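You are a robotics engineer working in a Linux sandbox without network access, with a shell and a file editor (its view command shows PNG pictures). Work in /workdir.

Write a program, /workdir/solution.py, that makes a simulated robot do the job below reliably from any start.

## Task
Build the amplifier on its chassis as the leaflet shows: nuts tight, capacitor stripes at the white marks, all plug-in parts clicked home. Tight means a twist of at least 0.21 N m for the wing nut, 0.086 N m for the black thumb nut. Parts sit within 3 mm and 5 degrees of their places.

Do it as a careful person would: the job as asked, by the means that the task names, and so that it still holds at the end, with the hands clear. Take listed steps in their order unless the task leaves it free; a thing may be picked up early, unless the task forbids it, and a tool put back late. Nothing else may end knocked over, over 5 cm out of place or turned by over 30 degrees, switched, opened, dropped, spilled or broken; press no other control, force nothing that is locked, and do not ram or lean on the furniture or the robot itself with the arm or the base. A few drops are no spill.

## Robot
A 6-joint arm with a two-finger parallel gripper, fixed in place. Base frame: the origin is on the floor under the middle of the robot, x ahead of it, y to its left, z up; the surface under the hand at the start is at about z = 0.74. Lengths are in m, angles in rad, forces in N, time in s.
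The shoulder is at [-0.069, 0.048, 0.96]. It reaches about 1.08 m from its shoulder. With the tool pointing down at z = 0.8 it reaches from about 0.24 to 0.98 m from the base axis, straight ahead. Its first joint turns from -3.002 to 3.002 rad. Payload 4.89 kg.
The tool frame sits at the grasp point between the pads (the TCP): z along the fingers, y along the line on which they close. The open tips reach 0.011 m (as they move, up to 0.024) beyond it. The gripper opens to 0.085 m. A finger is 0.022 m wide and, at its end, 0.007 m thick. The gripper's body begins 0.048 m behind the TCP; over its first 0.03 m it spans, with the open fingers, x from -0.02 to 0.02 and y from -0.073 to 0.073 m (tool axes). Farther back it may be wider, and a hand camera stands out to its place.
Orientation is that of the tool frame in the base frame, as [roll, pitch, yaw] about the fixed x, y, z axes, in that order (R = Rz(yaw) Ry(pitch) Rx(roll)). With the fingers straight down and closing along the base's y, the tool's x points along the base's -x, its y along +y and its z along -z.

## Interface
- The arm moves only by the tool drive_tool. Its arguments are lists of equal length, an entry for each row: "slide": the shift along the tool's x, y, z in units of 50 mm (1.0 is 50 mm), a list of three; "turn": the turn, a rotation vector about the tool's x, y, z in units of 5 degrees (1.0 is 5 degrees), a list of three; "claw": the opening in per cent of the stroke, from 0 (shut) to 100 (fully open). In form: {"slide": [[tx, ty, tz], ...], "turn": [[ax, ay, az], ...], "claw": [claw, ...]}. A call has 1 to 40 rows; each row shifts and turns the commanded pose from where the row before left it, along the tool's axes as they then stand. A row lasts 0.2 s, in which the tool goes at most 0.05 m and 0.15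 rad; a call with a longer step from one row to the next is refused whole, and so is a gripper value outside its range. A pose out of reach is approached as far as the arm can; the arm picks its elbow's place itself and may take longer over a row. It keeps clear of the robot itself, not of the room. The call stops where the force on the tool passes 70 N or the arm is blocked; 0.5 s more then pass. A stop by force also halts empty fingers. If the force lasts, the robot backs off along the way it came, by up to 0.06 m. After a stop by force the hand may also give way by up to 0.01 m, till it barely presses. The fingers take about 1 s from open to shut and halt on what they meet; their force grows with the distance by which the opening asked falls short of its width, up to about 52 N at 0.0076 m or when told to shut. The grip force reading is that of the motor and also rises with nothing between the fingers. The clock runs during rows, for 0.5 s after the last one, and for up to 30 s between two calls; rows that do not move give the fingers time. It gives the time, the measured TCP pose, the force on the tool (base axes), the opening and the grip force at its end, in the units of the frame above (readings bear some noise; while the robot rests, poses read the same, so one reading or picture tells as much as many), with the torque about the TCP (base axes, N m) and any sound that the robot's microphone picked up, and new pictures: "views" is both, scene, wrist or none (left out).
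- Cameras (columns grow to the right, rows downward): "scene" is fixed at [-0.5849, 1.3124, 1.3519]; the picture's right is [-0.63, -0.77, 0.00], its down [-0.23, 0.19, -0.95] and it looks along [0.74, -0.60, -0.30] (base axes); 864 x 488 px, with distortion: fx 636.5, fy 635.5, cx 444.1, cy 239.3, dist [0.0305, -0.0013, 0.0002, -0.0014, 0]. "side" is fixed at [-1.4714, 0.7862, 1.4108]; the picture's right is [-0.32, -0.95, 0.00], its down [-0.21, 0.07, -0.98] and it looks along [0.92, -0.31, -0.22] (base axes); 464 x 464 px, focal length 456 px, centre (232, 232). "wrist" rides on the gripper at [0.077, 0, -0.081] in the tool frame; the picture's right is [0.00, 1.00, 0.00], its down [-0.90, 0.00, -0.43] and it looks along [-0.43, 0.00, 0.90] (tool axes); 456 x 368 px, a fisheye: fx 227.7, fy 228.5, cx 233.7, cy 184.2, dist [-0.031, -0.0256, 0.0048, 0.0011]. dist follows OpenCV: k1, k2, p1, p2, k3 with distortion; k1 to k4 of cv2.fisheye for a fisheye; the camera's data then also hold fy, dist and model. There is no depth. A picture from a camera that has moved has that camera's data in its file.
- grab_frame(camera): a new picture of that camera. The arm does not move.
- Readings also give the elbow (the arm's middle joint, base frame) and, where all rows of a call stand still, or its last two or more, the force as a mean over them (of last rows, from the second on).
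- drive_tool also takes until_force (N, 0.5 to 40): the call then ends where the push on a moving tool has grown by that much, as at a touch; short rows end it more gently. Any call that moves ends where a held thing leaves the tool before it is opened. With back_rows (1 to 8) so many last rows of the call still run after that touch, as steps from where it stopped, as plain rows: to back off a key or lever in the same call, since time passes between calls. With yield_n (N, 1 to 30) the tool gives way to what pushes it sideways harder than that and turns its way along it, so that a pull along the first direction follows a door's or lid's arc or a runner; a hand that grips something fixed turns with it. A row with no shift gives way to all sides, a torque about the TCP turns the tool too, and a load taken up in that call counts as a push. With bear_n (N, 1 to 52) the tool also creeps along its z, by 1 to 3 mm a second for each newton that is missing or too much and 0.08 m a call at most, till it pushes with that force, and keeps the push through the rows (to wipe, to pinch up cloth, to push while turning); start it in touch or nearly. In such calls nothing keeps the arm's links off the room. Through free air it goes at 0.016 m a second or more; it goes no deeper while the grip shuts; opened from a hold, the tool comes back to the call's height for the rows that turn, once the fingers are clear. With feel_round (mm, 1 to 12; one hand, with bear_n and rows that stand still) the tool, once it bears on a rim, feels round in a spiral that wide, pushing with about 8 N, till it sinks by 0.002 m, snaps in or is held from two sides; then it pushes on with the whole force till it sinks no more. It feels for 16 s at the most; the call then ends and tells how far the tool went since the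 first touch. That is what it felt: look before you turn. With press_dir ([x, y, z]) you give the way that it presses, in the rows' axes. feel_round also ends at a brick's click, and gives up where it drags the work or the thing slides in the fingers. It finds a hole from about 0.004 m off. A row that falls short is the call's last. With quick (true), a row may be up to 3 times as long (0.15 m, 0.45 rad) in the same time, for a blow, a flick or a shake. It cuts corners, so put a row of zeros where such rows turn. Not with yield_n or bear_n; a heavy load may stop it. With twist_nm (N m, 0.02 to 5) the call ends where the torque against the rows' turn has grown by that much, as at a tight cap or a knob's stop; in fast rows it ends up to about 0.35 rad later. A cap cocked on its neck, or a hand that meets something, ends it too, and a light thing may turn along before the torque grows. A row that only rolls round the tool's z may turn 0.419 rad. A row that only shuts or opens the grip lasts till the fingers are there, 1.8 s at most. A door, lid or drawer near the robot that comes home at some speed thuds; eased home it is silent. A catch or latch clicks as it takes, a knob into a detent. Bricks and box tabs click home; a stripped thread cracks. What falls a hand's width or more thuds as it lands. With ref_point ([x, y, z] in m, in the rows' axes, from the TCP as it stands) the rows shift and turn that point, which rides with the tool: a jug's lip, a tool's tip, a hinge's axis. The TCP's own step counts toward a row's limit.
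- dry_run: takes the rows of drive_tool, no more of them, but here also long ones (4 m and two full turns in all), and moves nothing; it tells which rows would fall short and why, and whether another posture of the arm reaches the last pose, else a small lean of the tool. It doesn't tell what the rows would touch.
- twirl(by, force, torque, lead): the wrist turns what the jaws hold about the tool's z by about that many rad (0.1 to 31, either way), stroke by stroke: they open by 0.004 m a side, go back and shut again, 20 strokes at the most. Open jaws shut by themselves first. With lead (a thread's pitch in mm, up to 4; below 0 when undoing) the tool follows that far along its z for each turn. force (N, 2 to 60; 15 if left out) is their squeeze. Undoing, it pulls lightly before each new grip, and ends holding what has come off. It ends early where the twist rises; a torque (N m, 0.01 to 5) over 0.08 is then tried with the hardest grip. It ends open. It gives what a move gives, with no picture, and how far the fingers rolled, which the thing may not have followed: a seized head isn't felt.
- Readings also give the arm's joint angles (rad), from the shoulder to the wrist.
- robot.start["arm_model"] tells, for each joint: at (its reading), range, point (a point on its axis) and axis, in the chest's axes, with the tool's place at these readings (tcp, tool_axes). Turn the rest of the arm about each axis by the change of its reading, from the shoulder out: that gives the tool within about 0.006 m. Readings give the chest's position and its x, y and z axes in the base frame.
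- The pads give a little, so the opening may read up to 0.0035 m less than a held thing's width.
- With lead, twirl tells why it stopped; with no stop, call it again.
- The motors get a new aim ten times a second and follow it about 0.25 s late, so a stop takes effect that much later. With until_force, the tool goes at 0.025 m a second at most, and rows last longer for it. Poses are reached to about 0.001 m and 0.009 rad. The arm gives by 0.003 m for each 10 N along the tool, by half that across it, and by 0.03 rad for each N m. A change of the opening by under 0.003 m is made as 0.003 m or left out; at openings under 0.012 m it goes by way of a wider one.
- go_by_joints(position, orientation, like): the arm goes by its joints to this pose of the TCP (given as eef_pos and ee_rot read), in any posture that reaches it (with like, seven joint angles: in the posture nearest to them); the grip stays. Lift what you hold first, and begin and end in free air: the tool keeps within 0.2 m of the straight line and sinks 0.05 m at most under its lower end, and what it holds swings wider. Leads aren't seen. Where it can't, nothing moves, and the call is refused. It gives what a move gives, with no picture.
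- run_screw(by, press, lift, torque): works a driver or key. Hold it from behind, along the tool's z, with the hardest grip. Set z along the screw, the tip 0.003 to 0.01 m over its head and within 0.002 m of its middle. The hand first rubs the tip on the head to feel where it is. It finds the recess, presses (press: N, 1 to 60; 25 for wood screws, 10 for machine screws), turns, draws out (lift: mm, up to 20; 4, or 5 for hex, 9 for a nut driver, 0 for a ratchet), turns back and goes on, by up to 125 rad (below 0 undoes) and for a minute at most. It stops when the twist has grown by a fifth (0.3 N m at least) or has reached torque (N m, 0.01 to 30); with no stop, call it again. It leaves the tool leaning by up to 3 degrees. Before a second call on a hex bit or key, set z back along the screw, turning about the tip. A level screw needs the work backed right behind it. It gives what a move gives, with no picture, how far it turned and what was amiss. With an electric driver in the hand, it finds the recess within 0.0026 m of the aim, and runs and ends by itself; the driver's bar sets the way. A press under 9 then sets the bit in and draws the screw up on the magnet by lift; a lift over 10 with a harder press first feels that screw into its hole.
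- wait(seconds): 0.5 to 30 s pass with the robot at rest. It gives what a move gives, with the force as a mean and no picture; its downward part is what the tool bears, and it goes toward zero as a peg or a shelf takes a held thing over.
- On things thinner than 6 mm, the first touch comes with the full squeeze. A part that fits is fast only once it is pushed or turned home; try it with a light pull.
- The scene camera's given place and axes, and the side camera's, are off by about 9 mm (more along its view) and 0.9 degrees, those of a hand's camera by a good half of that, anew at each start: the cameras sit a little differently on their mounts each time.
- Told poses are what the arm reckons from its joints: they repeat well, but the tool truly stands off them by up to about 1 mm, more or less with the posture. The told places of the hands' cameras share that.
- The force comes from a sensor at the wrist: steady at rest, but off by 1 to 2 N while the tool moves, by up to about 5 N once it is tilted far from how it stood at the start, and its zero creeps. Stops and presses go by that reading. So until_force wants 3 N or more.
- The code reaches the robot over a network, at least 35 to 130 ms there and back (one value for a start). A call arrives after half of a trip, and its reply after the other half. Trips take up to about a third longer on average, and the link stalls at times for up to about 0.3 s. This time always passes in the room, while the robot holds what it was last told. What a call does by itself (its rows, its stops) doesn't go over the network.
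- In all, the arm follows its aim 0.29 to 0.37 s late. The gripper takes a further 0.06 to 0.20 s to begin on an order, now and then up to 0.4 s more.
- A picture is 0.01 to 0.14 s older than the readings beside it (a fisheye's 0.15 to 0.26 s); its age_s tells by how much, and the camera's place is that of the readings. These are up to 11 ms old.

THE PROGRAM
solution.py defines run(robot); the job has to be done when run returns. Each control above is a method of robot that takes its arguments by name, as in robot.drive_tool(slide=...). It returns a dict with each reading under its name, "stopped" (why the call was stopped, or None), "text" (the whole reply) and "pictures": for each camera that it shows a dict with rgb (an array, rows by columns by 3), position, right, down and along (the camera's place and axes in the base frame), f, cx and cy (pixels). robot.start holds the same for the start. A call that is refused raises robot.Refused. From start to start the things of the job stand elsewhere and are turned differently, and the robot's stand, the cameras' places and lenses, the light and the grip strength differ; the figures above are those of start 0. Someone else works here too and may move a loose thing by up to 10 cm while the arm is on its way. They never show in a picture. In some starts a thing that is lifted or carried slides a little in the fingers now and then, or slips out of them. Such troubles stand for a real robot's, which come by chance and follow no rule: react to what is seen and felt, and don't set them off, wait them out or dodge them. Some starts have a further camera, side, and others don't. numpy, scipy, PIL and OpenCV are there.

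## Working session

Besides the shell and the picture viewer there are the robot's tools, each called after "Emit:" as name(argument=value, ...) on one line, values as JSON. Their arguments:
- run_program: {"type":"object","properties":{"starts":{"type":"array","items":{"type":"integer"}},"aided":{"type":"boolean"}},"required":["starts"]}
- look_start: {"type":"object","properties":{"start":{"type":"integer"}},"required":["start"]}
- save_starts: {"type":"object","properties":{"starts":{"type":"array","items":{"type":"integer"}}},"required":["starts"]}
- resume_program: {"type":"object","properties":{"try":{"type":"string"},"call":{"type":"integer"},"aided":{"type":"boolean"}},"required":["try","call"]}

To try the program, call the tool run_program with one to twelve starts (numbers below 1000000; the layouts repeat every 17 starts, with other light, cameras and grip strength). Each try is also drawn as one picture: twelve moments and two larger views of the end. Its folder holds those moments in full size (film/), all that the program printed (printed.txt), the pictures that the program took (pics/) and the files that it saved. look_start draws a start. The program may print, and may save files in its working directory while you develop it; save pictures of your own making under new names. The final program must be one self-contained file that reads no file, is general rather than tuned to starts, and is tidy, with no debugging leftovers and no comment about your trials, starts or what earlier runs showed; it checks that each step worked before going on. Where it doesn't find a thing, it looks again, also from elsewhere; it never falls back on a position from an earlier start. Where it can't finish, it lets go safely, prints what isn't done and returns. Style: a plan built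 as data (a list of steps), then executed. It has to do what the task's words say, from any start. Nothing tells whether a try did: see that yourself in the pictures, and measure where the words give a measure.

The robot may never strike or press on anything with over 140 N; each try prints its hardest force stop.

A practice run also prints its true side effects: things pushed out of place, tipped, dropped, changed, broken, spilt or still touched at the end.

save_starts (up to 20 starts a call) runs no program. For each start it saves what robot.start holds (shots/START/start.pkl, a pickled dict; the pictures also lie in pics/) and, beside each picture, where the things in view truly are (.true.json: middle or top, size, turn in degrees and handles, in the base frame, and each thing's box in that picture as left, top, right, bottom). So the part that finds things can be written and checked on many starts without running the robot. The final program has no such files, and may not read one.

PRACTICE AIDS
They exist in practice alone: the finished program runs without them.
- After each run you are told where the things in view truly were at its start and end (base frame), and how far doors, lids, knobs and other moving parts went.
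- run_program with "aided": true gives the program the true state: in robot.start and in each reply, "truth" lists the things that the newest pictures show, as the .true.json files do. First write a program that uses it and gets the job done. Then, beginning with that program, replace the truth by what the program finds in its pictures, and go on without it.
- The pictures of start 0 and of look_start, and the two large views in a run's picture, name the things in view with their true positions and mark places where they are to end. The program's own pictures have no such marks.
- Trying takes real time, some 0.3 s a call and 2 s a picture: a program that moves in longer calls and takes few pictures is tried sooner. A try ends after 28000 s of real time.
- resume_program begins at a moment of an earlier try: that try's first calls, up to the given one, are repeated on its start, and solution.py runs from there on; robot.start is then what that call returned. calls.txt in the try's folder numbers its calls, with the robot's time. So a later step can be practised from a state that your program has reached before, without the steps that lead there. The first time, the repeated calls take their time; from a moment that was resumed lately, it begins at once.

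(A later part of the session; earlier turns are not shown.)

```bash
cd /workdir && cat src/p40*.py src/p50*.py
```

```text
# ---------------------------------------------------------------- the arm

STRAIGHT_DOWN = np.diag([-1.0, 1.0, -1.0, 1.0])
AIM_STEP = np.array([0.6 * MM] * 3 + [0.006] * 3)


def pointing_down(point, yaw, lean=0.0):
    """The tool at a point, its camera behind it as seen along yaw, its tips leaning forward."""
    return shift(*point) @ turn(yaw * Z) @ STRAIGHT_DOWN @ turn(-lean * Y)


class Kinematics:
    """The six joints, elbow up, with the lengths of the robot's own arm model."""

    def __init__(self, start):
        model = start['arm_model']
        points, axes = np.array(model['point']), np.array(model['axis'])
        side = axes[1]
        flat = points - np.outer(points @ side, side)
        self.base = points[0] + start['chest position']
        self.upper, self.fore = length(flat[3] - flat[1]), length(flat[4] - flat[3])
        self.elbow_aside, self.aside = (points[[3, 5]] - points[0]) @ side
        self.wrist = (points[6] - points[5]) @ -axes[5]
        self.hand = (np.array(model['tcp']) - points[5]) @ axes[6]
        self.limits = np.array([r for r in model['range'] if r[0] < r[1]])

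    def joints(self, pose, spare=0.03):
        """The joint angles for a pose of the tool, or None where it is out of reach."""
        along = pose[:3, 2]
        centre = place_of(pose) - self.hand * along - self.base
        if length(centre[:2]) < self.aside + 0.1:
            return None
        first = heading(centre) - math.asin(self.aside / length(centre[:2]))
        out = np.array([math.cos(first), math.sin(first), 0])
        side = np.cross(Z, out)
        axis = unit(np.cross(along, side))
        root = centre - self.wrist * axis
        far, high = root @ out, root[2]
        cosine = (far ** 2 + high ** 2 - self.upper ** 2 - self.fore ** 2) / (2 * self.upper * self.fore)
        if abs(cosine) > (0.985 if spare > 0 else 0.9995):
            return None
        third = math.acos(cosine)
        second = math.atan2(far, high) - math.atan2(self.fore * math.sin(third),
                                                    self.upper + self.fore * cosine)
        angles = np.array([first, second, third, second + third + math.atan2(axis[2], axis @ out),
                           math.acos(np.clip(along @ side, -1, 1)),
                           math.atan2(along @ np.cross(pose[:3, 0], axis), -axis @ pose[:3, 0])])
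        inside = (angles > self.limits[:, 0] + spare) & (angles < self.limits[:, 1] - spare)
        return angles if inside.all() else None

    def chain(self, angles):
        """The elbow, the forearm's end, both wrist joints, and the tool's pose."""
        first, second, third, fourth, fifth, sixth = angles
        out = np.array([math.cos(first), math.sin(first), 0])
        side = np.cross(Z, out)
        elbow = (self.base + self.elbow_aside * side
                 + self.upper * (math.sin(second) * out + math.cos(second) * Z))
        end = elbow + self.fore * (math.sin(second + third) * out + math.cos(second + third) * Z)
        root = end + (self.aside - self.elbow_aside) * side
        pitch = fourth - second - third
        axis = math.cos(pitch) * out + math.sin(pitch) * Z
        centre = root + self.wrist * axis
        along = math.cos(fifth) * side + math.sin(fifth) * np.cross(side, axis)
        across = -math.cos(sixth) * axis - math.sin(sixth) * np.cross(along, axis)
        pose = shift(*(centre + self.hand * along))
        pose[:3, :3] = np.array([across, np.cross(along, across), along]).T
        return np.array([elbow, end, root, centre]), pose

    def raised(self, angles, height):
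        """The posture after lifting the tool from the shoulder, if the height is above zero."""
        swing = max(0, height) / length((self.chain(angles)[0][2] - self.base)[:2])
        return angles - swing * np.array([0, 1, 0, 1, 0, 0])

    @staticmethod
    def between(first, last, per_row=1):
        """Postures on the way from one to another, so many for each row that it takes."""
        rows = 1 + int(np.abs((last - first) / [0.045, 0.045, 0.08, 0.12, 0.12, 0.12]).max())
        return np.linspace(first, last, rows * per_row + 1)[1:]


class Arm:
    """Drives the tool through poses in the base frame and keeps the newest readings."""

    def __init__(self, robot):
        self.robot = robot
        self.kinematics = Kinematics(robot.start)
        self.lens = Lens()
        self.heard, self.lost = '', False
        self.note(robot.start)
        self.aim = self.pose
        self.claw = min(100.0, 100 * self.gap / STROKE)

    def note(self, reply):
        self.reply = reply
        self.pose = shift(*reply['eef_pos'])
        self.pose[:3, :3] = Rotation.from_euler('xyz', reply['ee_rot']).as_matrix()
        self.gap = reply['finger_gap']
        self.force = np.array(reply.get('mean force', reply['ft_force']))
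        self.twist = float(np.array(reply['torque']) @ -self.pose[:3, 2])
        self.heard += reply.get('heard') or ''
        self.stopped = reply['stopped']
        self.lost = self.lost or 'left the tool' in (self.stopped or '')

    def call(self, control, **arguments):
        try:
            self.note(control(**arguments))
        except self.robot.Refused as refusal:
            raise Setback(f'the robot refused a move: {refusal}') from refusal

    def follow(self, poses, pace=0.045, rest=0, loaded=False, **options):
        """Goes through the poses by at most pace per row, then rests for some rows.

        Returns whether it got through. The rows count from the commanded pose, which the tool
        follows only to a step; unless it is loaded, the readings correct what is known of it.
        """
        rows, last = [], self.aim
        for pose in poses:
            move = as_six(inverse(last) @ pose)
            count = 1 + int(max(length(move[:3]) / pace, length(move[3:]) / (3.1 * pace)))
            stations = [last @ nudge(move * k / count) for k in range(count + 1)]
            rows += [as_six(inverse(a) @ b) for a, b in zip(stations, stations[1:])]
            last = pose
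        rows = np.array(rows + [np.zeros(6)] * rest)
        for first in range(0, len(rows), 40):
            some = rows[first:first + 40]
            self.call(self.robot.drive_tool, slide=(some[:, :3] / 0.05).tolist(),
                      turn=(some[:, 3:] / (5 * DEG)).tolist(), claw=[self.claw] * len(some),
                      views='none', **options)
            if self.stopped:
                self.aim = self.pose
                return False
        self.aim = self.pose if 'bear_n' in options or 'yield_n' in options else last
        if rest and not loaded:
            self.aim = self.pose @ nudge(np.clip(as_six(inverse(self.pose) @ self.aim),
                                                 -AIM_STEP, AIM_STEP))
        return True

    def go_exactly(self, pose):
        """A short way through the air by the joints, which the rows' steps do not blur."""
        angles = Rotation.from_matrix(pose[:3, :3]).as_euler('xyz')
        self.call(self.robot.go_by_joints, position=place_of(pose).tolist(), orientation=angles.tolist(),
                  like=list(self.reply['joint angles']))
        self.aim = self.pose if self.stopped else pose

    def grip(self, gap):
        self.claw, self.lost = float(np.clip(100 * gap / STROKE, 0, 100)), False
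        self.follow([], rest=1, loaded=True)

    def steady_twist(self):
        twists = []
        for _ in range(5):
            self.follow([], rest=1, loaded=True)
            twists.append(self.twist)
        return float(np.mean(twists))

    def look(self):
        view = View(self.robot.grab_frame(camera='wrist')['pictures']['wrist'], self.lens, self.gap)
        self.lens.note(self.pose, view.told)
        return view
# ---------------------------------------------------------------- telling paints apart

def likelihoods(view, colours):
    """The log-likelihood of every paint (last axis) for a view's colours, over an unknown one's."""
    result = np.empty(colours.shape[:-1] + (len(COLOURS),), np.float32)
    burnt_out = (colours * view.tint > 247) @ [1, 2, 4]
    for pattern in np.unique(burnt_out):
        where = burnt_out == pattern
        some, doubt = colours[where], np.diag([4.5 + 14 * (pattern >> k & 1) for k in range(3)]) ** 2
        for k, colour in enumerate(0.9 * COLOURS):
            cover = 0.27 ** 2 * np.outer(colour, colour) + GLOSS[k] ** 2 + doubt
            misfit = (((some - colour) @ np.linalg.inv(cover)) * (some - colour)).sum(-1)
            result[where, k] = 13 - 4.5 * np.log1p(misfit / 6) - 0.5 * np.linalg.slogdet(cover)[1]
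    return result


def likeliest_paints(view):
    """For every pixel its paint's number; -1 for an unknown one, HAND where nothing shows."""
    if view.paints is None:
        odds = likelihoods(view, view.image())
        view.paints = np.where(odds.max(-1) > -0.5, odds.argmax(-1), -1)
        view.paints[view.paints == HAND] = BLACK
        bench = cv2.morphologyEx(np.uint8(view.paints == BENCH), cv2.MORPH_OPEN, np.ones((3, 3)))
        _, labels, stats, _ = cv2.connectedComponentsWithStats(bench, connectivity=4)
        view.paints[(view.paints == BENCH) & ((stats[labels, cv2.CC_STAT_AREA] < 1500) | (bench == 0))] = -1
        pixels = np.mgrid[:odds.shape[1], :odds.shape[0]].T
        fingers = trace([(finger_solids(view.gap), view.tool)], view.eye,
                        view.rays(pixels[::2, ::2].reshape(-1, 2)))[1] == HAND
        fingers = cv2.resize(np.uint8(fingers.reshape(pixels[::2, ::2].shape[:2])), odds.shape[1::-1])
        view.paints[~view.shows(pixels) | (cv2.dilate(fingers, np.ones((19, 19))) > 0)] = HAND
    return view.paints


def paints_at(view, points):
    paints = likeliest_paints(view)
    pixels = np.clip(np.rint(view.pixels(points)).astype(int), 0, np.array(paints.shape[::-1]) - 1)
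    return paints[pixels[..., 1], pixels[..., 0]]


def paint_numbers(names):
    return [PAINT_NAMES.index(name) for name in names.split()]


# ---------------------------------------------------------------- recognising parts

CELL = 0.002


class Window:
    """The pixels of a view around a point, in which a thing of some radius is sought."""

    def __init__(self, view, point, radius, reach, around=()):
        self.view = view
        per_metre = view.focal[0] / length(point - view.eye)
        self.step = max(0.8, radius * per_metre / (18 if radius < 0.1 else 36))
        self.reach = int(reach * per_metre / self.step + 1)
        half = int(1.1 * radius * per_metre / self.step + 4) + self.reach
        pixels = view.pixels(point) + self.step * np.mgrid[-half:half + 1, -half:half + 1].T
        inner = (slice(self.reach, -self.reach),) * 2
        ways = view.rays(pixels)
        self.ways = ways[inner]
        hand = (finger_solids(view.gap), view.tool)
        behind = trace([hand, *around], view.eye, ways.reshape(-1, 3))[1].reshape(ways.shape[:2])
        shown = view.shows(pixels, 2) & (cv2.dilate(np.uint8(behind == HAND), np.ones((3, 3))) == 0)
        odds = likelihoods(view, view.sample(pixels, 1 if self.step < 2 else 2))
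        self.paints = 1 / (1 + np.exp(np.maximum(odds.max(-1, keepdims=True), 0) - odds - 2))
        self.ground = np.maximum(np.take_along_axis(self.paints, behind[..., None], -1)[..., 0],
                                 self.paints[..., [BENCH, WOOD]].max(-1))
        self.paints[~shown], self.ground[~shown] = 0.4, 0.7
        self.bare = np.float32(behind == BENCH)

    def match(self, kind, pose):
        """How alike the kind looks here, from 0 to 1, and the pose slid to where it does most."""
        depth, paint, _, _ = trace([(kind.solids, pose)], self.view.eye, self.ways.reshape(-1, 3))
        paint = np.where(np.isfinite(depth), paint, -1).reshape(self.ways.shape[:2])
        body = np.uint8(paint >= 0)
        if not body.any():
            return 0.0, pose

        def mean(picture, mask):
            return cv2.matchTemplate(np.ascontiguousarray(picture), np.float32(mask / mask.sum()),
                                     cv2.TM_CCORR)

        masks = {k: paint == k for k in np.unique(paint) if k >= 0}
        weights = {k: mask.sum() ** 0.6 for k, mask in masks.items()}
        inside = sum(weights[k] * mean(self.paints[..., k], mask) for k, mask in masks.items())
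        own = self.paints[..., list(masks)].max(-1)
        outside = mean(np.maximum(self.ground * (1 - 0.6 * own * self.bare), 0.6 * (1 - own)),
                       cv2.dilate(body, np.ones((7, 7))) > body)
        scores = inside / sum(weights.values()) * outside
        cell = np.array(np.unravel_index(scores.argmax(), scores.shape))
        middle = kind.middle_at(pose)
        there = self.view.pixels(middle) + (cell[::-1] - self.reach) * self.step
        return float(scores.max()), shift(*self.view.on_level(there, middle[2]) - middle) @ pose


def orientations(kind, stances):
    """A kind's orientations on a level, as far as they look different."""
    for stance in stances:
        twins = kind.twins if abs(stance[2, 2]) > 0.9 else 1 + kind.two_ended
        for yaw in np.arange(0, 360 / twins, 15):
            yield turn(yaw * DEG * Z) @ stance


def recognise(views, kind, point, level, reach, around=(), stances=None):
    """The score and pose of a kind that rests on a level, about where the first view sees a point.

    The first view proposes poses, and all views judge them.
    """
    view = views[0]
    window = Window(view, point, kind.radius, reach, around)
    found = []
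    for orientation in orientations(kind, stances or kind.stances):
        height = kind.middle_at(kind.resting(orientation, point, level))[2]
        place = view.on_level(view.pixels(point), height)
        found.append(window.match(kind, kind.resting(orientation, place, level)))
    found.sort(key=lambda match: -match[0])
    others = [Window(other, kind.middle_at(found[0][1]), 1.2 * kind.radius, 2 * MM, around)
              for other in views[1:]]
    return max(((np.mean([score] + [other.match(kind, pose)[0] for other in others]), pose)
                for score, pose in found[:12]), key=lambda match: match[0])


def by_stripe(views, pose):
    """A capacitor's pose, spun and perhaps turned over to where views show its stripe on its top."""
    angles = np.arange(120) * 3 * DEG
    ways = np.c_[np.cos(angles), np.sin(angles), 0 * angles]
    ring = (np.multiply.outer((7.5, 8.5, 9.5), ways) + STRIPE_TOP * Z) * MM
    options = []
    for end in (pose, CAPACITOR.turned_over(pose)):
        points = carry(end, ring)
        lights = [view.sample(view.pixels(points)).mean((0, 2)) for view in views
                  if unit(view.eye - points[0, 0]) @ end[:3, 2] > 0.25]
        if not lights:
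            options.append((0.0, end))
            continue
        light = np.mean([light - np.median(light) for light in lights], 0)
        sectors = (ways @ ways.T > math.cos(20 * DEG)) @ light / 13
        white = (ways @ ways[sectors.argmax()] > 0.7) * np.clip(2 * light / (sectors.max() + 1) - 0.5, 0, 1)
        options.append((sectors.max() - 25, end @ turn(heading(white @ ways) * Z)))
    return max(options, key=lambda option: option[0])[1]


def best_views(views, point, count):
    """The nearest views that show a point well."""
    ring = point + 0.012 * np.array([X, -X, Y, -Y])
    good = [view for view in views if (paints_at(view, ring) != HAND).all()]
    return sorted(good, key=lambda view: length(view.eye - point))[:count]


def patches(view, kind, level):
    """The middles of a view's patches that have a kind's colours and could be of its size."""
    mask = np.isin(likeliest_paints(view), paint_numbers(kind.colours))
    _, _, stats, centres = cv2.connectedComponentsWithStats(np.uint8(mask))
    for (*_, wide, high, area), centre in zip(stats[1:], centres[1:]):
        point = view.on_level(centre, level + kind.middle[2])
        far = length(point - view.eye)
        across = 2 * kind.radius * view.focal[0] / far
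        if (view.eye[2] - level > 0.6 * far and area > max(6, 0.04 * across ** 2)
                and max(wide, high) < 1.4 * across + 4):
            yield point


def stains(view, kind, level, scene):
    """The points where a view has a kind's colours and the models of a scene have not."""
    cells = cells_under(view, level + kind.middle[2])
    paints = paints_at(view, cells)
    expected = trace(scene, view.eye, unit(cells - view.eye).reshape(-1, 3))[1].reshape(paints.shape)
    return cells[peaks(np.isin(paints, paint_numbers(kind.colours)) & (paints != expected), kind)]


def changes(view, kind, level):
    """The points where a view differs from the earlier one, if it has one."""
    if view.earlier is None:
        return []
    cells = cells_under(view, level + kind.middle[2])
    old, new = (either.sample(either.pixels(cells), 1.5) for either in (view.earlier, view))
    shown = (paints_at(view, cells) != HAND) & (paints_at(view.earlier, cells) != HAND)
    new *= np.median(old[shown] / (new[shown] + 1), 0)
    slack = 5 + 0.06 * old + 0.15 * cv2.morphologyEx(old, cv2.MORPH_GRADIENT, np.ones((3, 3)))
    return cells[peaks(shown & (np.abs(new - old) > slack).any(-1), kind)]


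def cells_under(view, height):
    return level_cells(shift(*view.eye[:2], height), (-0.25, -0.25), (0.25, 0.25), CELL)


def peaks(marked, kind):
    """The cells round which marked ones gather to about a kind's size."""
    share = cv2.GaussianBlur(np.float32(marked), (0, 0), 0.4 * kind.radius / CELL)
    return (share > 0.12) & (share == cv2.dilate(share, np.ones((int(kind.radius / CELL),) * 2)))


def sightings(views, kind, level, wanted, around=(), hints=patches):
    """Scores and poses, best first, of what looks like a kind at the points that are wanted."""
    tried, found = [], []
    for point, view in sorted(((point, view) for view in views for point in hints(view, kind, level)
                               if wanted(point)), key=lambda pair: length(pair[0] - pair[1].eye)):
        if all(length((point - other)[:2]) > 0.7 * kind.radius + 0.004 for other in tried):
            tried.append(point)
            judges = [view] + [other for other in best_views(views, point, 3) if other is not view]
            found.append(recognise(judges[:3], kind, point, level, 0.5 * kind.radius, around))
    return sorted(found, key=lambda match: -match[0])


# ---------------------------------------------------------------- big things, seen from above

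def level_cells(frame, low, high, pitch):
    xs, ys = (np.arange(a, b, pitch) for a, b in zip(low, high))
    return carry(frame, np.stack([*np.meshgrid(xs, ys), np.zeros((len(ys), len(xs)))], -1))


def best_oblong(filled, bare, pitch, half, yaws, open_back=False):
    """The score, cell and yaw of the oblong that is best filled and has a bare rim round it."""
    reach = int((length(half) + 0.03) / pitch)
    offsets = np.mgrid[-reach:reach + 1, -reach:reach + 1].T * pitch
    found = []
    for yaw in yaws:
        local = offsets @ turn(yaw * Z)[:2, :2]
        beyond = (np.abs(local) - half).max(-1)
        rim = (beyond > 0.003) & (beyond < 0.025) & (local[..., 1] < (half[1] if open_back else 1))
        inside, rim = np.float32((beyond < 0) / (beyond < 0).sum()), np.float32(rim / rim.sum())
        score = (cv2.filter2D(np.float32(filled), -1, inside - rim)
                 * np.minimum(1, 2 * cv2.filter2D(np.float32(bare), -1, rim)))
        found.append((score.max(), np.unravel_index(score.argmax(), score.shape), yaw))
    return max(found)


def chassis_guess(view):
    """Where a view shows a blue-grey oblong of the chassis's size with wood round it, or None."""
    cells = level_cells(shift(*view.eye[:2], BENCH_HEIGHT + 0.012), (-0.65, -0.65), (0.65, 0.65), 0.005)
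    paints = paints_at(view, cells)
    score, cell, yaw = best_oblong(np.isin(paints, paint_numbers('chassis grey steel navy blue fins')),
                                   paints == BENCH, 0.005, (0.162, 0.082), np.arange(60) * 3 * DEG)
    return shift(*cells[cell][:2], BENCH_HEIGHT) @ turn(yaw * Z) if score > 0.45 else None


def fit_chassis(view, guess):
    stages = ((4, 5), (3, 4), (2, 3))
    return max((fit_pose([view], CHASSIS.solids, guess @ turn(yaw * Z), (0.03, 0.03) + ON_LEVEL[2:],
                         (), stages) for yaw in (0, math.pi)), key=lambda fit: fit[1])


class Relief:
    """How high unknown things may stand on the bench: all space that no view shows to be empty."""

    LOW, HIGH, PITCH = np.array([-0.85, -0.5]), np.array([0.9, 0.65]), 0.005

    def __init__(self, views, frame):
        self.frame = frame
        self.cells = level_cells(frame, self.LOW, self.HIGH, self.PITCH)
        paints = np.array([paints_at(view, self.cells) for view in views])
        seen, bare = (paints != HAND).sum(0), (paints == BENCH).sum(0)
        self.bare = bare > 0.2 * seen
        wide = cv2.morphologyEx(np.uint8(self.bare), cv2.MORPH_OPEN, np.ones((9, 9)))
        self.bench = cv2.fillConvexPoly(0 * wide, cv2.convexHull(cv2.findNonZero(wide)), 1) > 0
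        covered = np.uint8(self.bench & ~self.bare & (seen > 1))
        standing = cv2.morphologyEx(covered, cv2.MORPH_OPEN, np.ones((3, 3))) > 0
        self.heights = np.zeros(standing.shape, np.float32)
        for height in np.arange(0.01, 0.31, 0.01):
            self.heights[standing] = height
            paints = np.array([paints_at(view, self.cells[standing] + height * Z) for view in views])
            standing[standing] = (paints == BENCH).sum(0) < np.clip((paints != HAND).sum(0) / 3, 1, 2)

    def leaflet(self):
        """The pose of the leaflet that stands behind the frame's origin, or None."""
        behind = np.abs(carry(inverse(self.frame), self.cells)[..., 0]) < 0.45
        score, cell, yaw = best_oblong((self.heights > 0) & behind, self.bare, self.PITCH,
                                       (0.212, 0.07), np.arange(-40, 41, 1.5) * DEG, open_back=True)
        pose = self.frame @ turn(yaw * Z)
        pose[:3, 3] = self.cells[cell]
        return pose @ shift(0, -0.07, 0) if score > 0.65 else None

    def leave_out(self, kind, pose, margin):
        """Forgets what stands where a thing with its own model does, down to what it rests on."""
        corners = np.int32(np.rint(self.index(carry(pose, kind.corners))))
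        mask = cv2.fillConvexPoly(np.zeros(self.heights.shape, np.uint8), cv2.convexHull(corners), 1)
        near = cv2.dilate(mask, np.ones((2 * int(margin / self.PITCH) + 1,) * 2)) > 0
        self.heights[near] = np.minimum(self.heights[near], max(0, kind.lowest(pose) - self.frame[2, 3] - 0.003))

    def index(self, points):
        return (carry(inverse(self.frame), points)[..., :2] - self.LOW) / self.PITCH

    def at(self, picture, points):
        cells = np.clip(np.rint(self.index(points)).astype(int), 0, np.array(picture.shape[::-1]) - 1)
        return picture[cells[..., 1], cells[..., 0]]
```

```bash
cd /workdir && cat src/p60*.py src/p70*.py
```

```text
# ---------------------------------------------------------------- what is known to stand where

@dataclass(eq=False)
class Thing:
    """likeness: how well the search bore it out; merit: how well close views did, if there were any;
    handled: it has been in the hand, so its kind is certain; fell: it may lie anyhow."""
    kind: Kind
    pose: np.ndarray
    fitted: bool = False
    likeness: float = 1.0
    merit: float = None
    handled: bool = False
    fell: bool = False

    @property
    def doubted(self):
        return self.merit is not None and self.merit < self.kind.sure

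    @property
    def middle(self):
        return self.kind.middle_at(self.pose)

    def outline(self):
        return cv2.convexHull(np.float32(carry(self.pose, self.kind.corners)[:, :2]))

    def covers(self, point, margin):
        return cv2.pointPolygonTest(self.outline(), (float(point[0]), float(point[1])), True) > -margin


class World:
    """The things with a model, and the relief of all else."""

    FAR = 0.03

    def __init__(self):
        self.things = []
        self.level = BENCH_HEIGHT
        self.relief = self.roofs = None

    def take_relief(self, relief):
        self.relief, self.level = relief, relief.frame[2, 3]
        self.roofs = [cv2.dilate(relief.heights, cv2.getStructuringElement(cv2.MORPH_ELLIPSE, (n, n)))
                      for n in (3, 11, 21)]

    def add(self, thing):
        """Enters a thing, which then stands for what the relief had in its place."""
        self.things.append(thing)
        self.relief.leave_out(thing.kind, thing.pose, 0.012)
        self.take_relief(self.relief)

    def fitted(self, kind):
        return next(thing for thing in self.things if thing.fitted and thing.kind is kind)

    def move_assembly(self, member, pose):
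        """Moves the chassis and all that is fitted to it so that one of them comes to a pose."""
        change = pose @ inverse(member.pose)
        for thing in self.things:
            if thing.fitted:
                thing.pose = change @ thing.pose

    def decks(self):
        """The broad things on which a part may land, each with the height of its main face."""
        return [(thing, carry(thing.pose, thing.kind.solids[0].corners)[:, 2].max()) for thing in self.things
                if thing.kind.radius > 0.025 and thing.kind is not LEAFLET and not thing.doubted]

    def scene(self, point, without=(), within=0.08):
        """The models that may show near a point."""
        return [(thing.kind.solids, thing.pose) for thing in self.things if thing not in without
                and length(thing.middle - point) < thing.kind.radius + within]

    def headroom(self, points, radii):
        """The room that is left between each of some balls and the bench with its relief."""
        roof = 0 if self.relief is None else np.choose(
            np.digitize(radii, (0.008, 0.032)), [self.relief.at(r, points) for r in self.roofs])
        return points[..., 2] - radii - self.level - roof

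    def room(self, points, radii, without=(), only=None):
        """The room, up to FAR, that is left round each of some balls."""
        flat, radii = points.reshape(-1, 3), np.broadcast_to(radii, points.shape[:-1]).ravel()
        room = np.full(len(flat), self.FAR)
        if only is None:
            room = np.minimum(room, self.headroom(flat, radii))
        centre = flat.mean(0)
        extent = (lengths(flat - centre) + radii).max() + self.FAR
        for thing in only or self.things:
            if thing in without or length(thing.middle - centre) > thing.kind.radius + extent:
                continue
            near = np.flatnonzero(lengths(flat - thing.middle) < thing.kind.radius + radii + self.FAR)
            local = carry(inverse(thing.pose), flat[near])
            for solid in thing.kind.solids:
                close = lengths(local - solid.middle) < solid.radius + radii[near] + room[near]
                if close.any():
                    some = near[close]
                    room[some] = np.minimum(room[some], solid.distance(local[close]) - radii[some])
        return room.reshape(points.shape[:-1])

    def free_distance(self, without):
        """For each cell of the relief, how far the nearest thing or edge of the bench is."""
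        free = np.uint8(self.relief.bench & (self.relief.heights == 0))
        for thing in self.things:
            if thing not in without:
                corners = self.relief.index(carry(thing.pose, thing.kind.corners))
                cv2.fillConvexPoly(free, cv2.convexHull(np.int32(np.rint(corners))), 0)
        return cv2.distanceTransform(free, cv2.DIST_L2, 5) * self.relief.PITCH


# ---------------------------------------------------------------- planning grips and ways

HOVER = 0.045
LEAN_LIMIT = 62 * DEG


@dataclass
class Move:
    """A way to take a thing to a goal. hold is the tool's pose in the thing's frame."""
    cost: float
    hold: np.ndarray
    width: float
    opening: float
    source: np.ndarray
    goal: np.ndarray


def lean_of(tool):
    return math.acos(np.clip(-tool[2, 2], -1, 1))


def grip_frames(kind, pose):
    """Each grip of a kind with each way to turn the finger tips, which stand at the grip's middle."""
    rolls = (kind.cylinder or kind is WING_NUT) and abs(pose[2, 2]) < 0.9
    for grip in kind.grips:
        level = heading(pose[2, :2]) + 90 * DEG * grip.axis[0] if rolls else 0
        spins = range(SPINS // kind.twins if kind.cylinder else 1)
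        other, steps = X if grip.axis[2] else Z, range(1 if grip.axis[2] and kind.cylinder else 24)
        for spin, sign, step in itertools.product(spins, (1, -1), steps):
            frame = np.eye(4)
            frame[:3, :3] = np.array([np.cross(other, sign * grip.axis), sign * grip.axis, -other]).T
            spun = turn((level + spin * math.tau / SPINS) * Z)
            frame = spun @ shift(*grip.patch.mean(0)) @ frame @ turn(step * 15 * DEG * Y)
            yield grip, frame, carry(inverse(frame) @ spun, grip.patch)


def seatings(patch, least):
    """Where the tips may stand from a grip's middle, and how well the pads cover its faces there."""
    deepest = min(patch[:, 2].max() / MM + 5, 34 + patch[:, 2].min() / MM)
    places = np.array([(x, 0, z) for x in (0, -2, 2, -4, 4, -6, 6, -8, 8)
                       for z in np.arange(deepest, patch[:, 2].min() / MM + 2.5, -1.0)]) * MM
    away = patch - places[:, None]
    cover = np.clip(np.minimum(0.011 - np.abs(away[..., 0]), -away[..., 2]) / 0.002, 0, 1).mean(1)
    worth = 1 - 0.75 * (1 - cover) / (1 - least) - 25 * np.abs(places[:, 0])
    return places[cover > least], worth[cover > least]


class Planner:
    def __init__(self, world, kinematics):
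        self.world, self.kinematics = world, kinematics

    def body_balls(self, angles, extra=()):
        """Balls round the wrist, the forearm and the hand's body, and more in the tool's frame."""
        (elbow, end, root, centre), tool = self.kinematics.chain(angles)
        balls = np.vstack([HAND_BALLS, *extra])
        return np.vstack([np.c_[carry(tool, balls[:, :3]), balls[:, 3]], [*centre, 0.068], [*root, 0.068],
                          *[[*(end + (elbow - end) * k / 4), 0.066] for k in range(3)]])

    def body_room(self, postures, extra=(), without=()):
        balls = np.array([self.body_balls(angles, extra) for angles in postures])
        return self.world.room(balls[..., :3], balls[..., 3], without).min(1)

    def view_posture(self, tool):
        """The joint angles for looking from a pose with open fingers; None where there is no room."""
        angles = self.kinematics.joints(tool, 0.1)
        if angles is None or angles[2] < 0.3 or abs(math.sin(angles[4])) < 0.35:
            return None
        return angles if self.body_room([angles], [finger_balls(STROKE)])[0] > 0.009 else None

    def posture_cost(self, tool, without=()):
        """How awkward it is for the arm to come down to this pose; None where it cannot."""
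        angles = self.kinematics.joints(tool, 0.12)
        if angles is None or self.kinematics.joints(shift(0, 0, HOVER + 0.02) @ tool) is None:
            return None
        room = self.body_room([angles], without=without)[0]
        if room < 0 or abs(math.sin(angles[4])) < 0.35:
            return None
        return (0.3 * max(0, 1 - room / 0.015) + 0.3 * max(0, 0.6 - angles[2])
                + 0.01 * angles[5] ** 2 + 0.15 * lean_of(tool) ** 2)

    def seating_costs(self, thing, pose, tips, width, opening, places):
        """The cost of each place of the tips about a pose of the tips; inf where they do not fit."""
        tool = tips @ shift(0, 0, -tip_depth(width))
        cost = self.posture_cost(tool, [thing])
        if cost is None:
            return None
        skin = np.vstack([finger_points(opening), finger_points(width + 0.0025)])
        points = carry(tool, skin[None, :, :3] + places[:, None])
        ground = self.world.headroom(points, skin[:, 3]).min(1)
        room = self.world.room(points, skin[:, 3], [thing], only=self.world.things).min(1)
        own = self.world.room(points, skin[:, 3], only=[Thing(thing.kind, pose)]).min(1)
        cost += np.array([0.1, 0.5]) @ np.maximum(0, 1 - np.array([ground, room]) / 0.002)
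        return np.where(np.min([ground, room, own], 0) > 0, cost, np.inf)

    def moves(self, thing, goals, leans=(0, LEAN_LIMIT)):
        """Ways to take a thing to any of some poses, with a lean in a range there, best first."""
        kind, found, known = thing.kind, [], {}

        def cheapest(poses, limits, grip, frame, opening, places):
            options = []
            for pose in poses:
                tips = pose @ frame
                if abs(tips[2, 1]) < 0.4 and limits[0] <= lean_of(tips) <= limits[1]:
                    key = (grip, len(places), *np.round(tips[:3].ravel(), 4))
                    if key not in known:
                        known[key] = self.seating_costs(thing, pose, tips, grip.width, opening, places)
                    if known[key] is not None:
                        options.append((known[key] + 3 * abs(tips[2, 1]), pose))
            return options

        sources, goals = kind.same_as(thing.pose), [same for goal in goals for same in kind.same_as(goal)]
        for grip, frame, patch in grip_frames(kind, thing.pose):
            if not any(leans[0] <= lean_of(goal @ frame) <= leans[1] for goal in goals):
                continue
            places, worth = seatings(patch, grip.least)
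            opening = grip.width + 0.007
            starts = len(places) and cheapest(sources, (0, LEAN_LIMIT), grip, frame, opening, places)
            if not starts or np.isinf([cost for cost, _ in starts]).all():
                continue
            start_costs = np.array([cost for cost, _ in starts])
            for cost, goal in cheapest(goals, leans, grip, frame, opening, places):
                total = grip.cost + cost + start_costs.min(0) - worth
                best = total.argmin()
                if np.isfinite(total[best]):
                    hold = frame @ shift(*places[best] - tip_depth(grip.width) * Z)
                    found.append(Move(total[best], hold, grip.width, opening,
                                      starts[start_costs[:, best].argmin()][1], goal))
        return sorted(found, key=lambda move: move.cost)

    def spots(self, thing, towards, count=4):
        """Roomy places on the bench, well within reach, to put a thing down on its way."""
        relief, free = self.world.relief, self.world.free_distance([thing])
        cells = relief.cells[..., :2]
        out = lengths(cells - self.kinematics.base[:2])
        way = lengths(cells - thing.middle[:2]) + lengths(cells - towards[:2])
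        worth = np.minimum(free, thing.kind.radius + 0.06) - 0.06 * way - np.maximum(0, np.abs(out - 0.6) - 0.14)
        for _ in range(count):
            spot = cells.reshape(-1, 2)[worth.argmax()]
            worth[lengths(cells - spot) < 0.09] = -1
            yield spot, free

    def resting_places(self, thing, stance, spot, free):
        """Poses of a thing in a stance on a spot that leave room round it."""
        kind = thing.kind
        low, high = kind.corners.min(0), kind.corners.max(0)
        box = np.stack(np.meshgrid(*np.linspace(low, high, 9).T), -1).reshape(-1, 3)
        twins = kind.twins if abs(stance[2, 2]) > 0.9 else 1
        poses = [kind.resting(turn(yaw * DEG * Z) @ stance @ turn(tilt * X), spot, self.world.level)
                 for yaw in np.arange(0, 360 / twins, 15 if twins == SPINS else 30)
                 for tilt in (kind.tilts if stance is UPRIGHT else [0])]
        return [pose for pose in poses if self.world.relief.at(free, carry(pose, box)).min() > 0.012]

    def route(self, thing, goal, leans, stops):
        """The first move of a way to a goal on which a thing is put down so many times; or None.

        At its last stop it stands upright, if it is of a kind that can.
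        """
        if not stops:
            return next(iter(self.moves(thing, [goal], leans)), None)
        upright = [stance for stance in thing.kind.stances if stance is UPRIGHT]
        others = [stance for stance in thing.kind.stances if stance is not UPRIGHT]
        source = thing.pose
        for stance in (upright or others) if stops == 1 else others:
            for spot, free in self.spots(thing, place_of(goal)):
                tried = []
                for move in self.moves(thing, self.resting_places(thing, stance, spot, free)):
                    if all(length(move.goal[:3, 2] - axis) > 0.01 for axis in tried):
                        tried.append(move.goal[:3, 2])
                        thing.pose = move.goal
                        onward = self.route(thing, goal, leans, stops - 1)
                        thing.pose = source
                        if onward:
                            return move
        return None

    def rolls_over(self, tips, gap, thing):
        """The tool straight down with its tips at a point, rolls from there, and the room at each."""
        tool = pointing_down(tips + tip_depth(gap) * Z, heading(tips - self.kinematics.base))
        tool = tool @ turn(-self.kinematics.joints(tool, -1)[5] * Z)
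        rolls, skin = np.arange(-160, 161, 2.5) * DEG, finger_points(gap)
        poses = [tool @ turn(roll * Z) for roll in rolls]
        room = self.world.room(np.array([carry(pose, skin[:, :3]) for pose in poses]), skin[:, 3], [thing])
        return tool, rolls, np.where([self.posture_cost(pose, [thing]) is None for pose in poses], -1, room.min(1))

    def lifts(self, pose, angles, height):
        """Postures over a pose: swung up from the shoulder, straight up, and up towards the robot."""
        inward = np.r_[unit(self.kinematics.base[:2] - pose[:2, 3]), 0]
        places = [max(0, height) * (Z + slant * inward) for slant in (0, 0.6)]
        postures = [self.kinematics.joints(shift(*place) @ pose, -0.02) for place in places]
        return [self.kinematics.raised(angles, height)] + [other for other in postures if other is not None]

    def way(self, start, goal, extra, without=()):
        """Legs of tool poses from one pose in the air to another, as low as is free; or None."""
        def free(first, last):
            return self.body_room(self.kinematics.between(first, last, 4), extra, without).min() >= least

        ends = [self.kinematics.joints(pose, -0.02) for pose in (start, goal)]
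        if ends[0] is None or ends[1] is None:
            return None
        least = min(0.008, *self.body_room(ends, extra, without) - 0.001)
        lower, higher = sorted((start[2, 3], goal[2, 3]))
        for level in [lower, *(higher + np.arange(0, 0.4, 0.025))]:
            lifted = [next((up for up in self.lifts(pose, end, level - pose[2, 3]) if free(end, up)), None)
                      for pose, end in zip((start, goal), ends)]
            if lifted[0] is not None and lifted[1] is not None and free(*lifted):
                corners = [ends[0], *lifted, ends[1]]
                return [[self.kinematics.chain(q)[1] for q in self.kinematics.between(a, b)]
                        for a, b in zip(corners, corners[1:]) if length(a - b) > 1e-6]
        return None
# ---------------------------------------------------------------- going about

def above(pose, height):
    return shift(0, 0, height) @ pose


class Pilot:
    """Takes the hand, and what it holds, through the air. hold is the tool's pose in that thing's frame."""

    def __init__(self, robot):
        self.arm = Arm(robot)
        self.world = World()
        self.planner = Planner(self.world, self.arm.kinematics)
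        self.held = self.hold = None

    def go(self, poses, **options):
        if not self.arm.follow(poses, **options):
            raise Setback(f'the arm stopped: {self.arm.stopped}')

    def go_warily(self, pose, force=8):
        """A straight way that ends at a touch. One stop alone may come from the sensor's noise."""
        for _ in range(2):
            if self.arm.follow([pose], pace=0.005, rest=2, until_force=force):
                return True
        return False

    def balls(self, gap):
        """Balls round the fingers, as they are and at a gap, and round their load (tool frame)."""
        balls = [finger_balls(self.arm.gap), finger_balls(gap)]
        if self.held:
            points = carry(inverse(self.hold), self.held.kind.skin)
            balls.append(np.c_[points, np.full(len(points), 0.004)])
        return balls

    def clear_of(self, tool, balls):
        """The lowest pose straight over one of the tool in which the balls have room."""
        for _ in range(20):
            angles = self.arm.kinematics.joints(tool, -0.02)
            if (angles is None or self.arm.kinematics.joints(above(tool, 0.005)) is None
                    or self.planner.body_room([angles], balls)[0] > 0.008):
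                break
            tool = above(tool, 0.005)
        return tool

    def travel(self, goal, gap=None):
        """Goes to a pose in the air. On the way, empty fingers go to the gap if one is given."""
        balls = self.balls(self.arm.gap if gap is None else gap)
        first, last = self.clear_of(self.arm.aim, balls), self.clear_of(goal, balls)
        legs = self.planner.way(first, last, balls)
        if legs is None:
            raise Setback('there is no free way')
        if first is not self.arm.aim:
            self.go([first], pace=0.02, rest=1)
        if gap is not None:
            self.arm.claw = 100 * gap / STROKE
        self.go([pose for leg in legs for pose in leg + leg[-1:]], rest=2)
        if last is not goal and not self.go_warily(goal):
            raise Setback('the hand met something on its way down')

    def can_reach(self, tool):
        balls = self.balls(STROKE)
        return self.planner.way(self.clear_of(self.arm.aim, balls), tool, balls) is not None

    def look_from(self, tool):
        self.travel(tool, STROKE)
        return self.arm.look()
```

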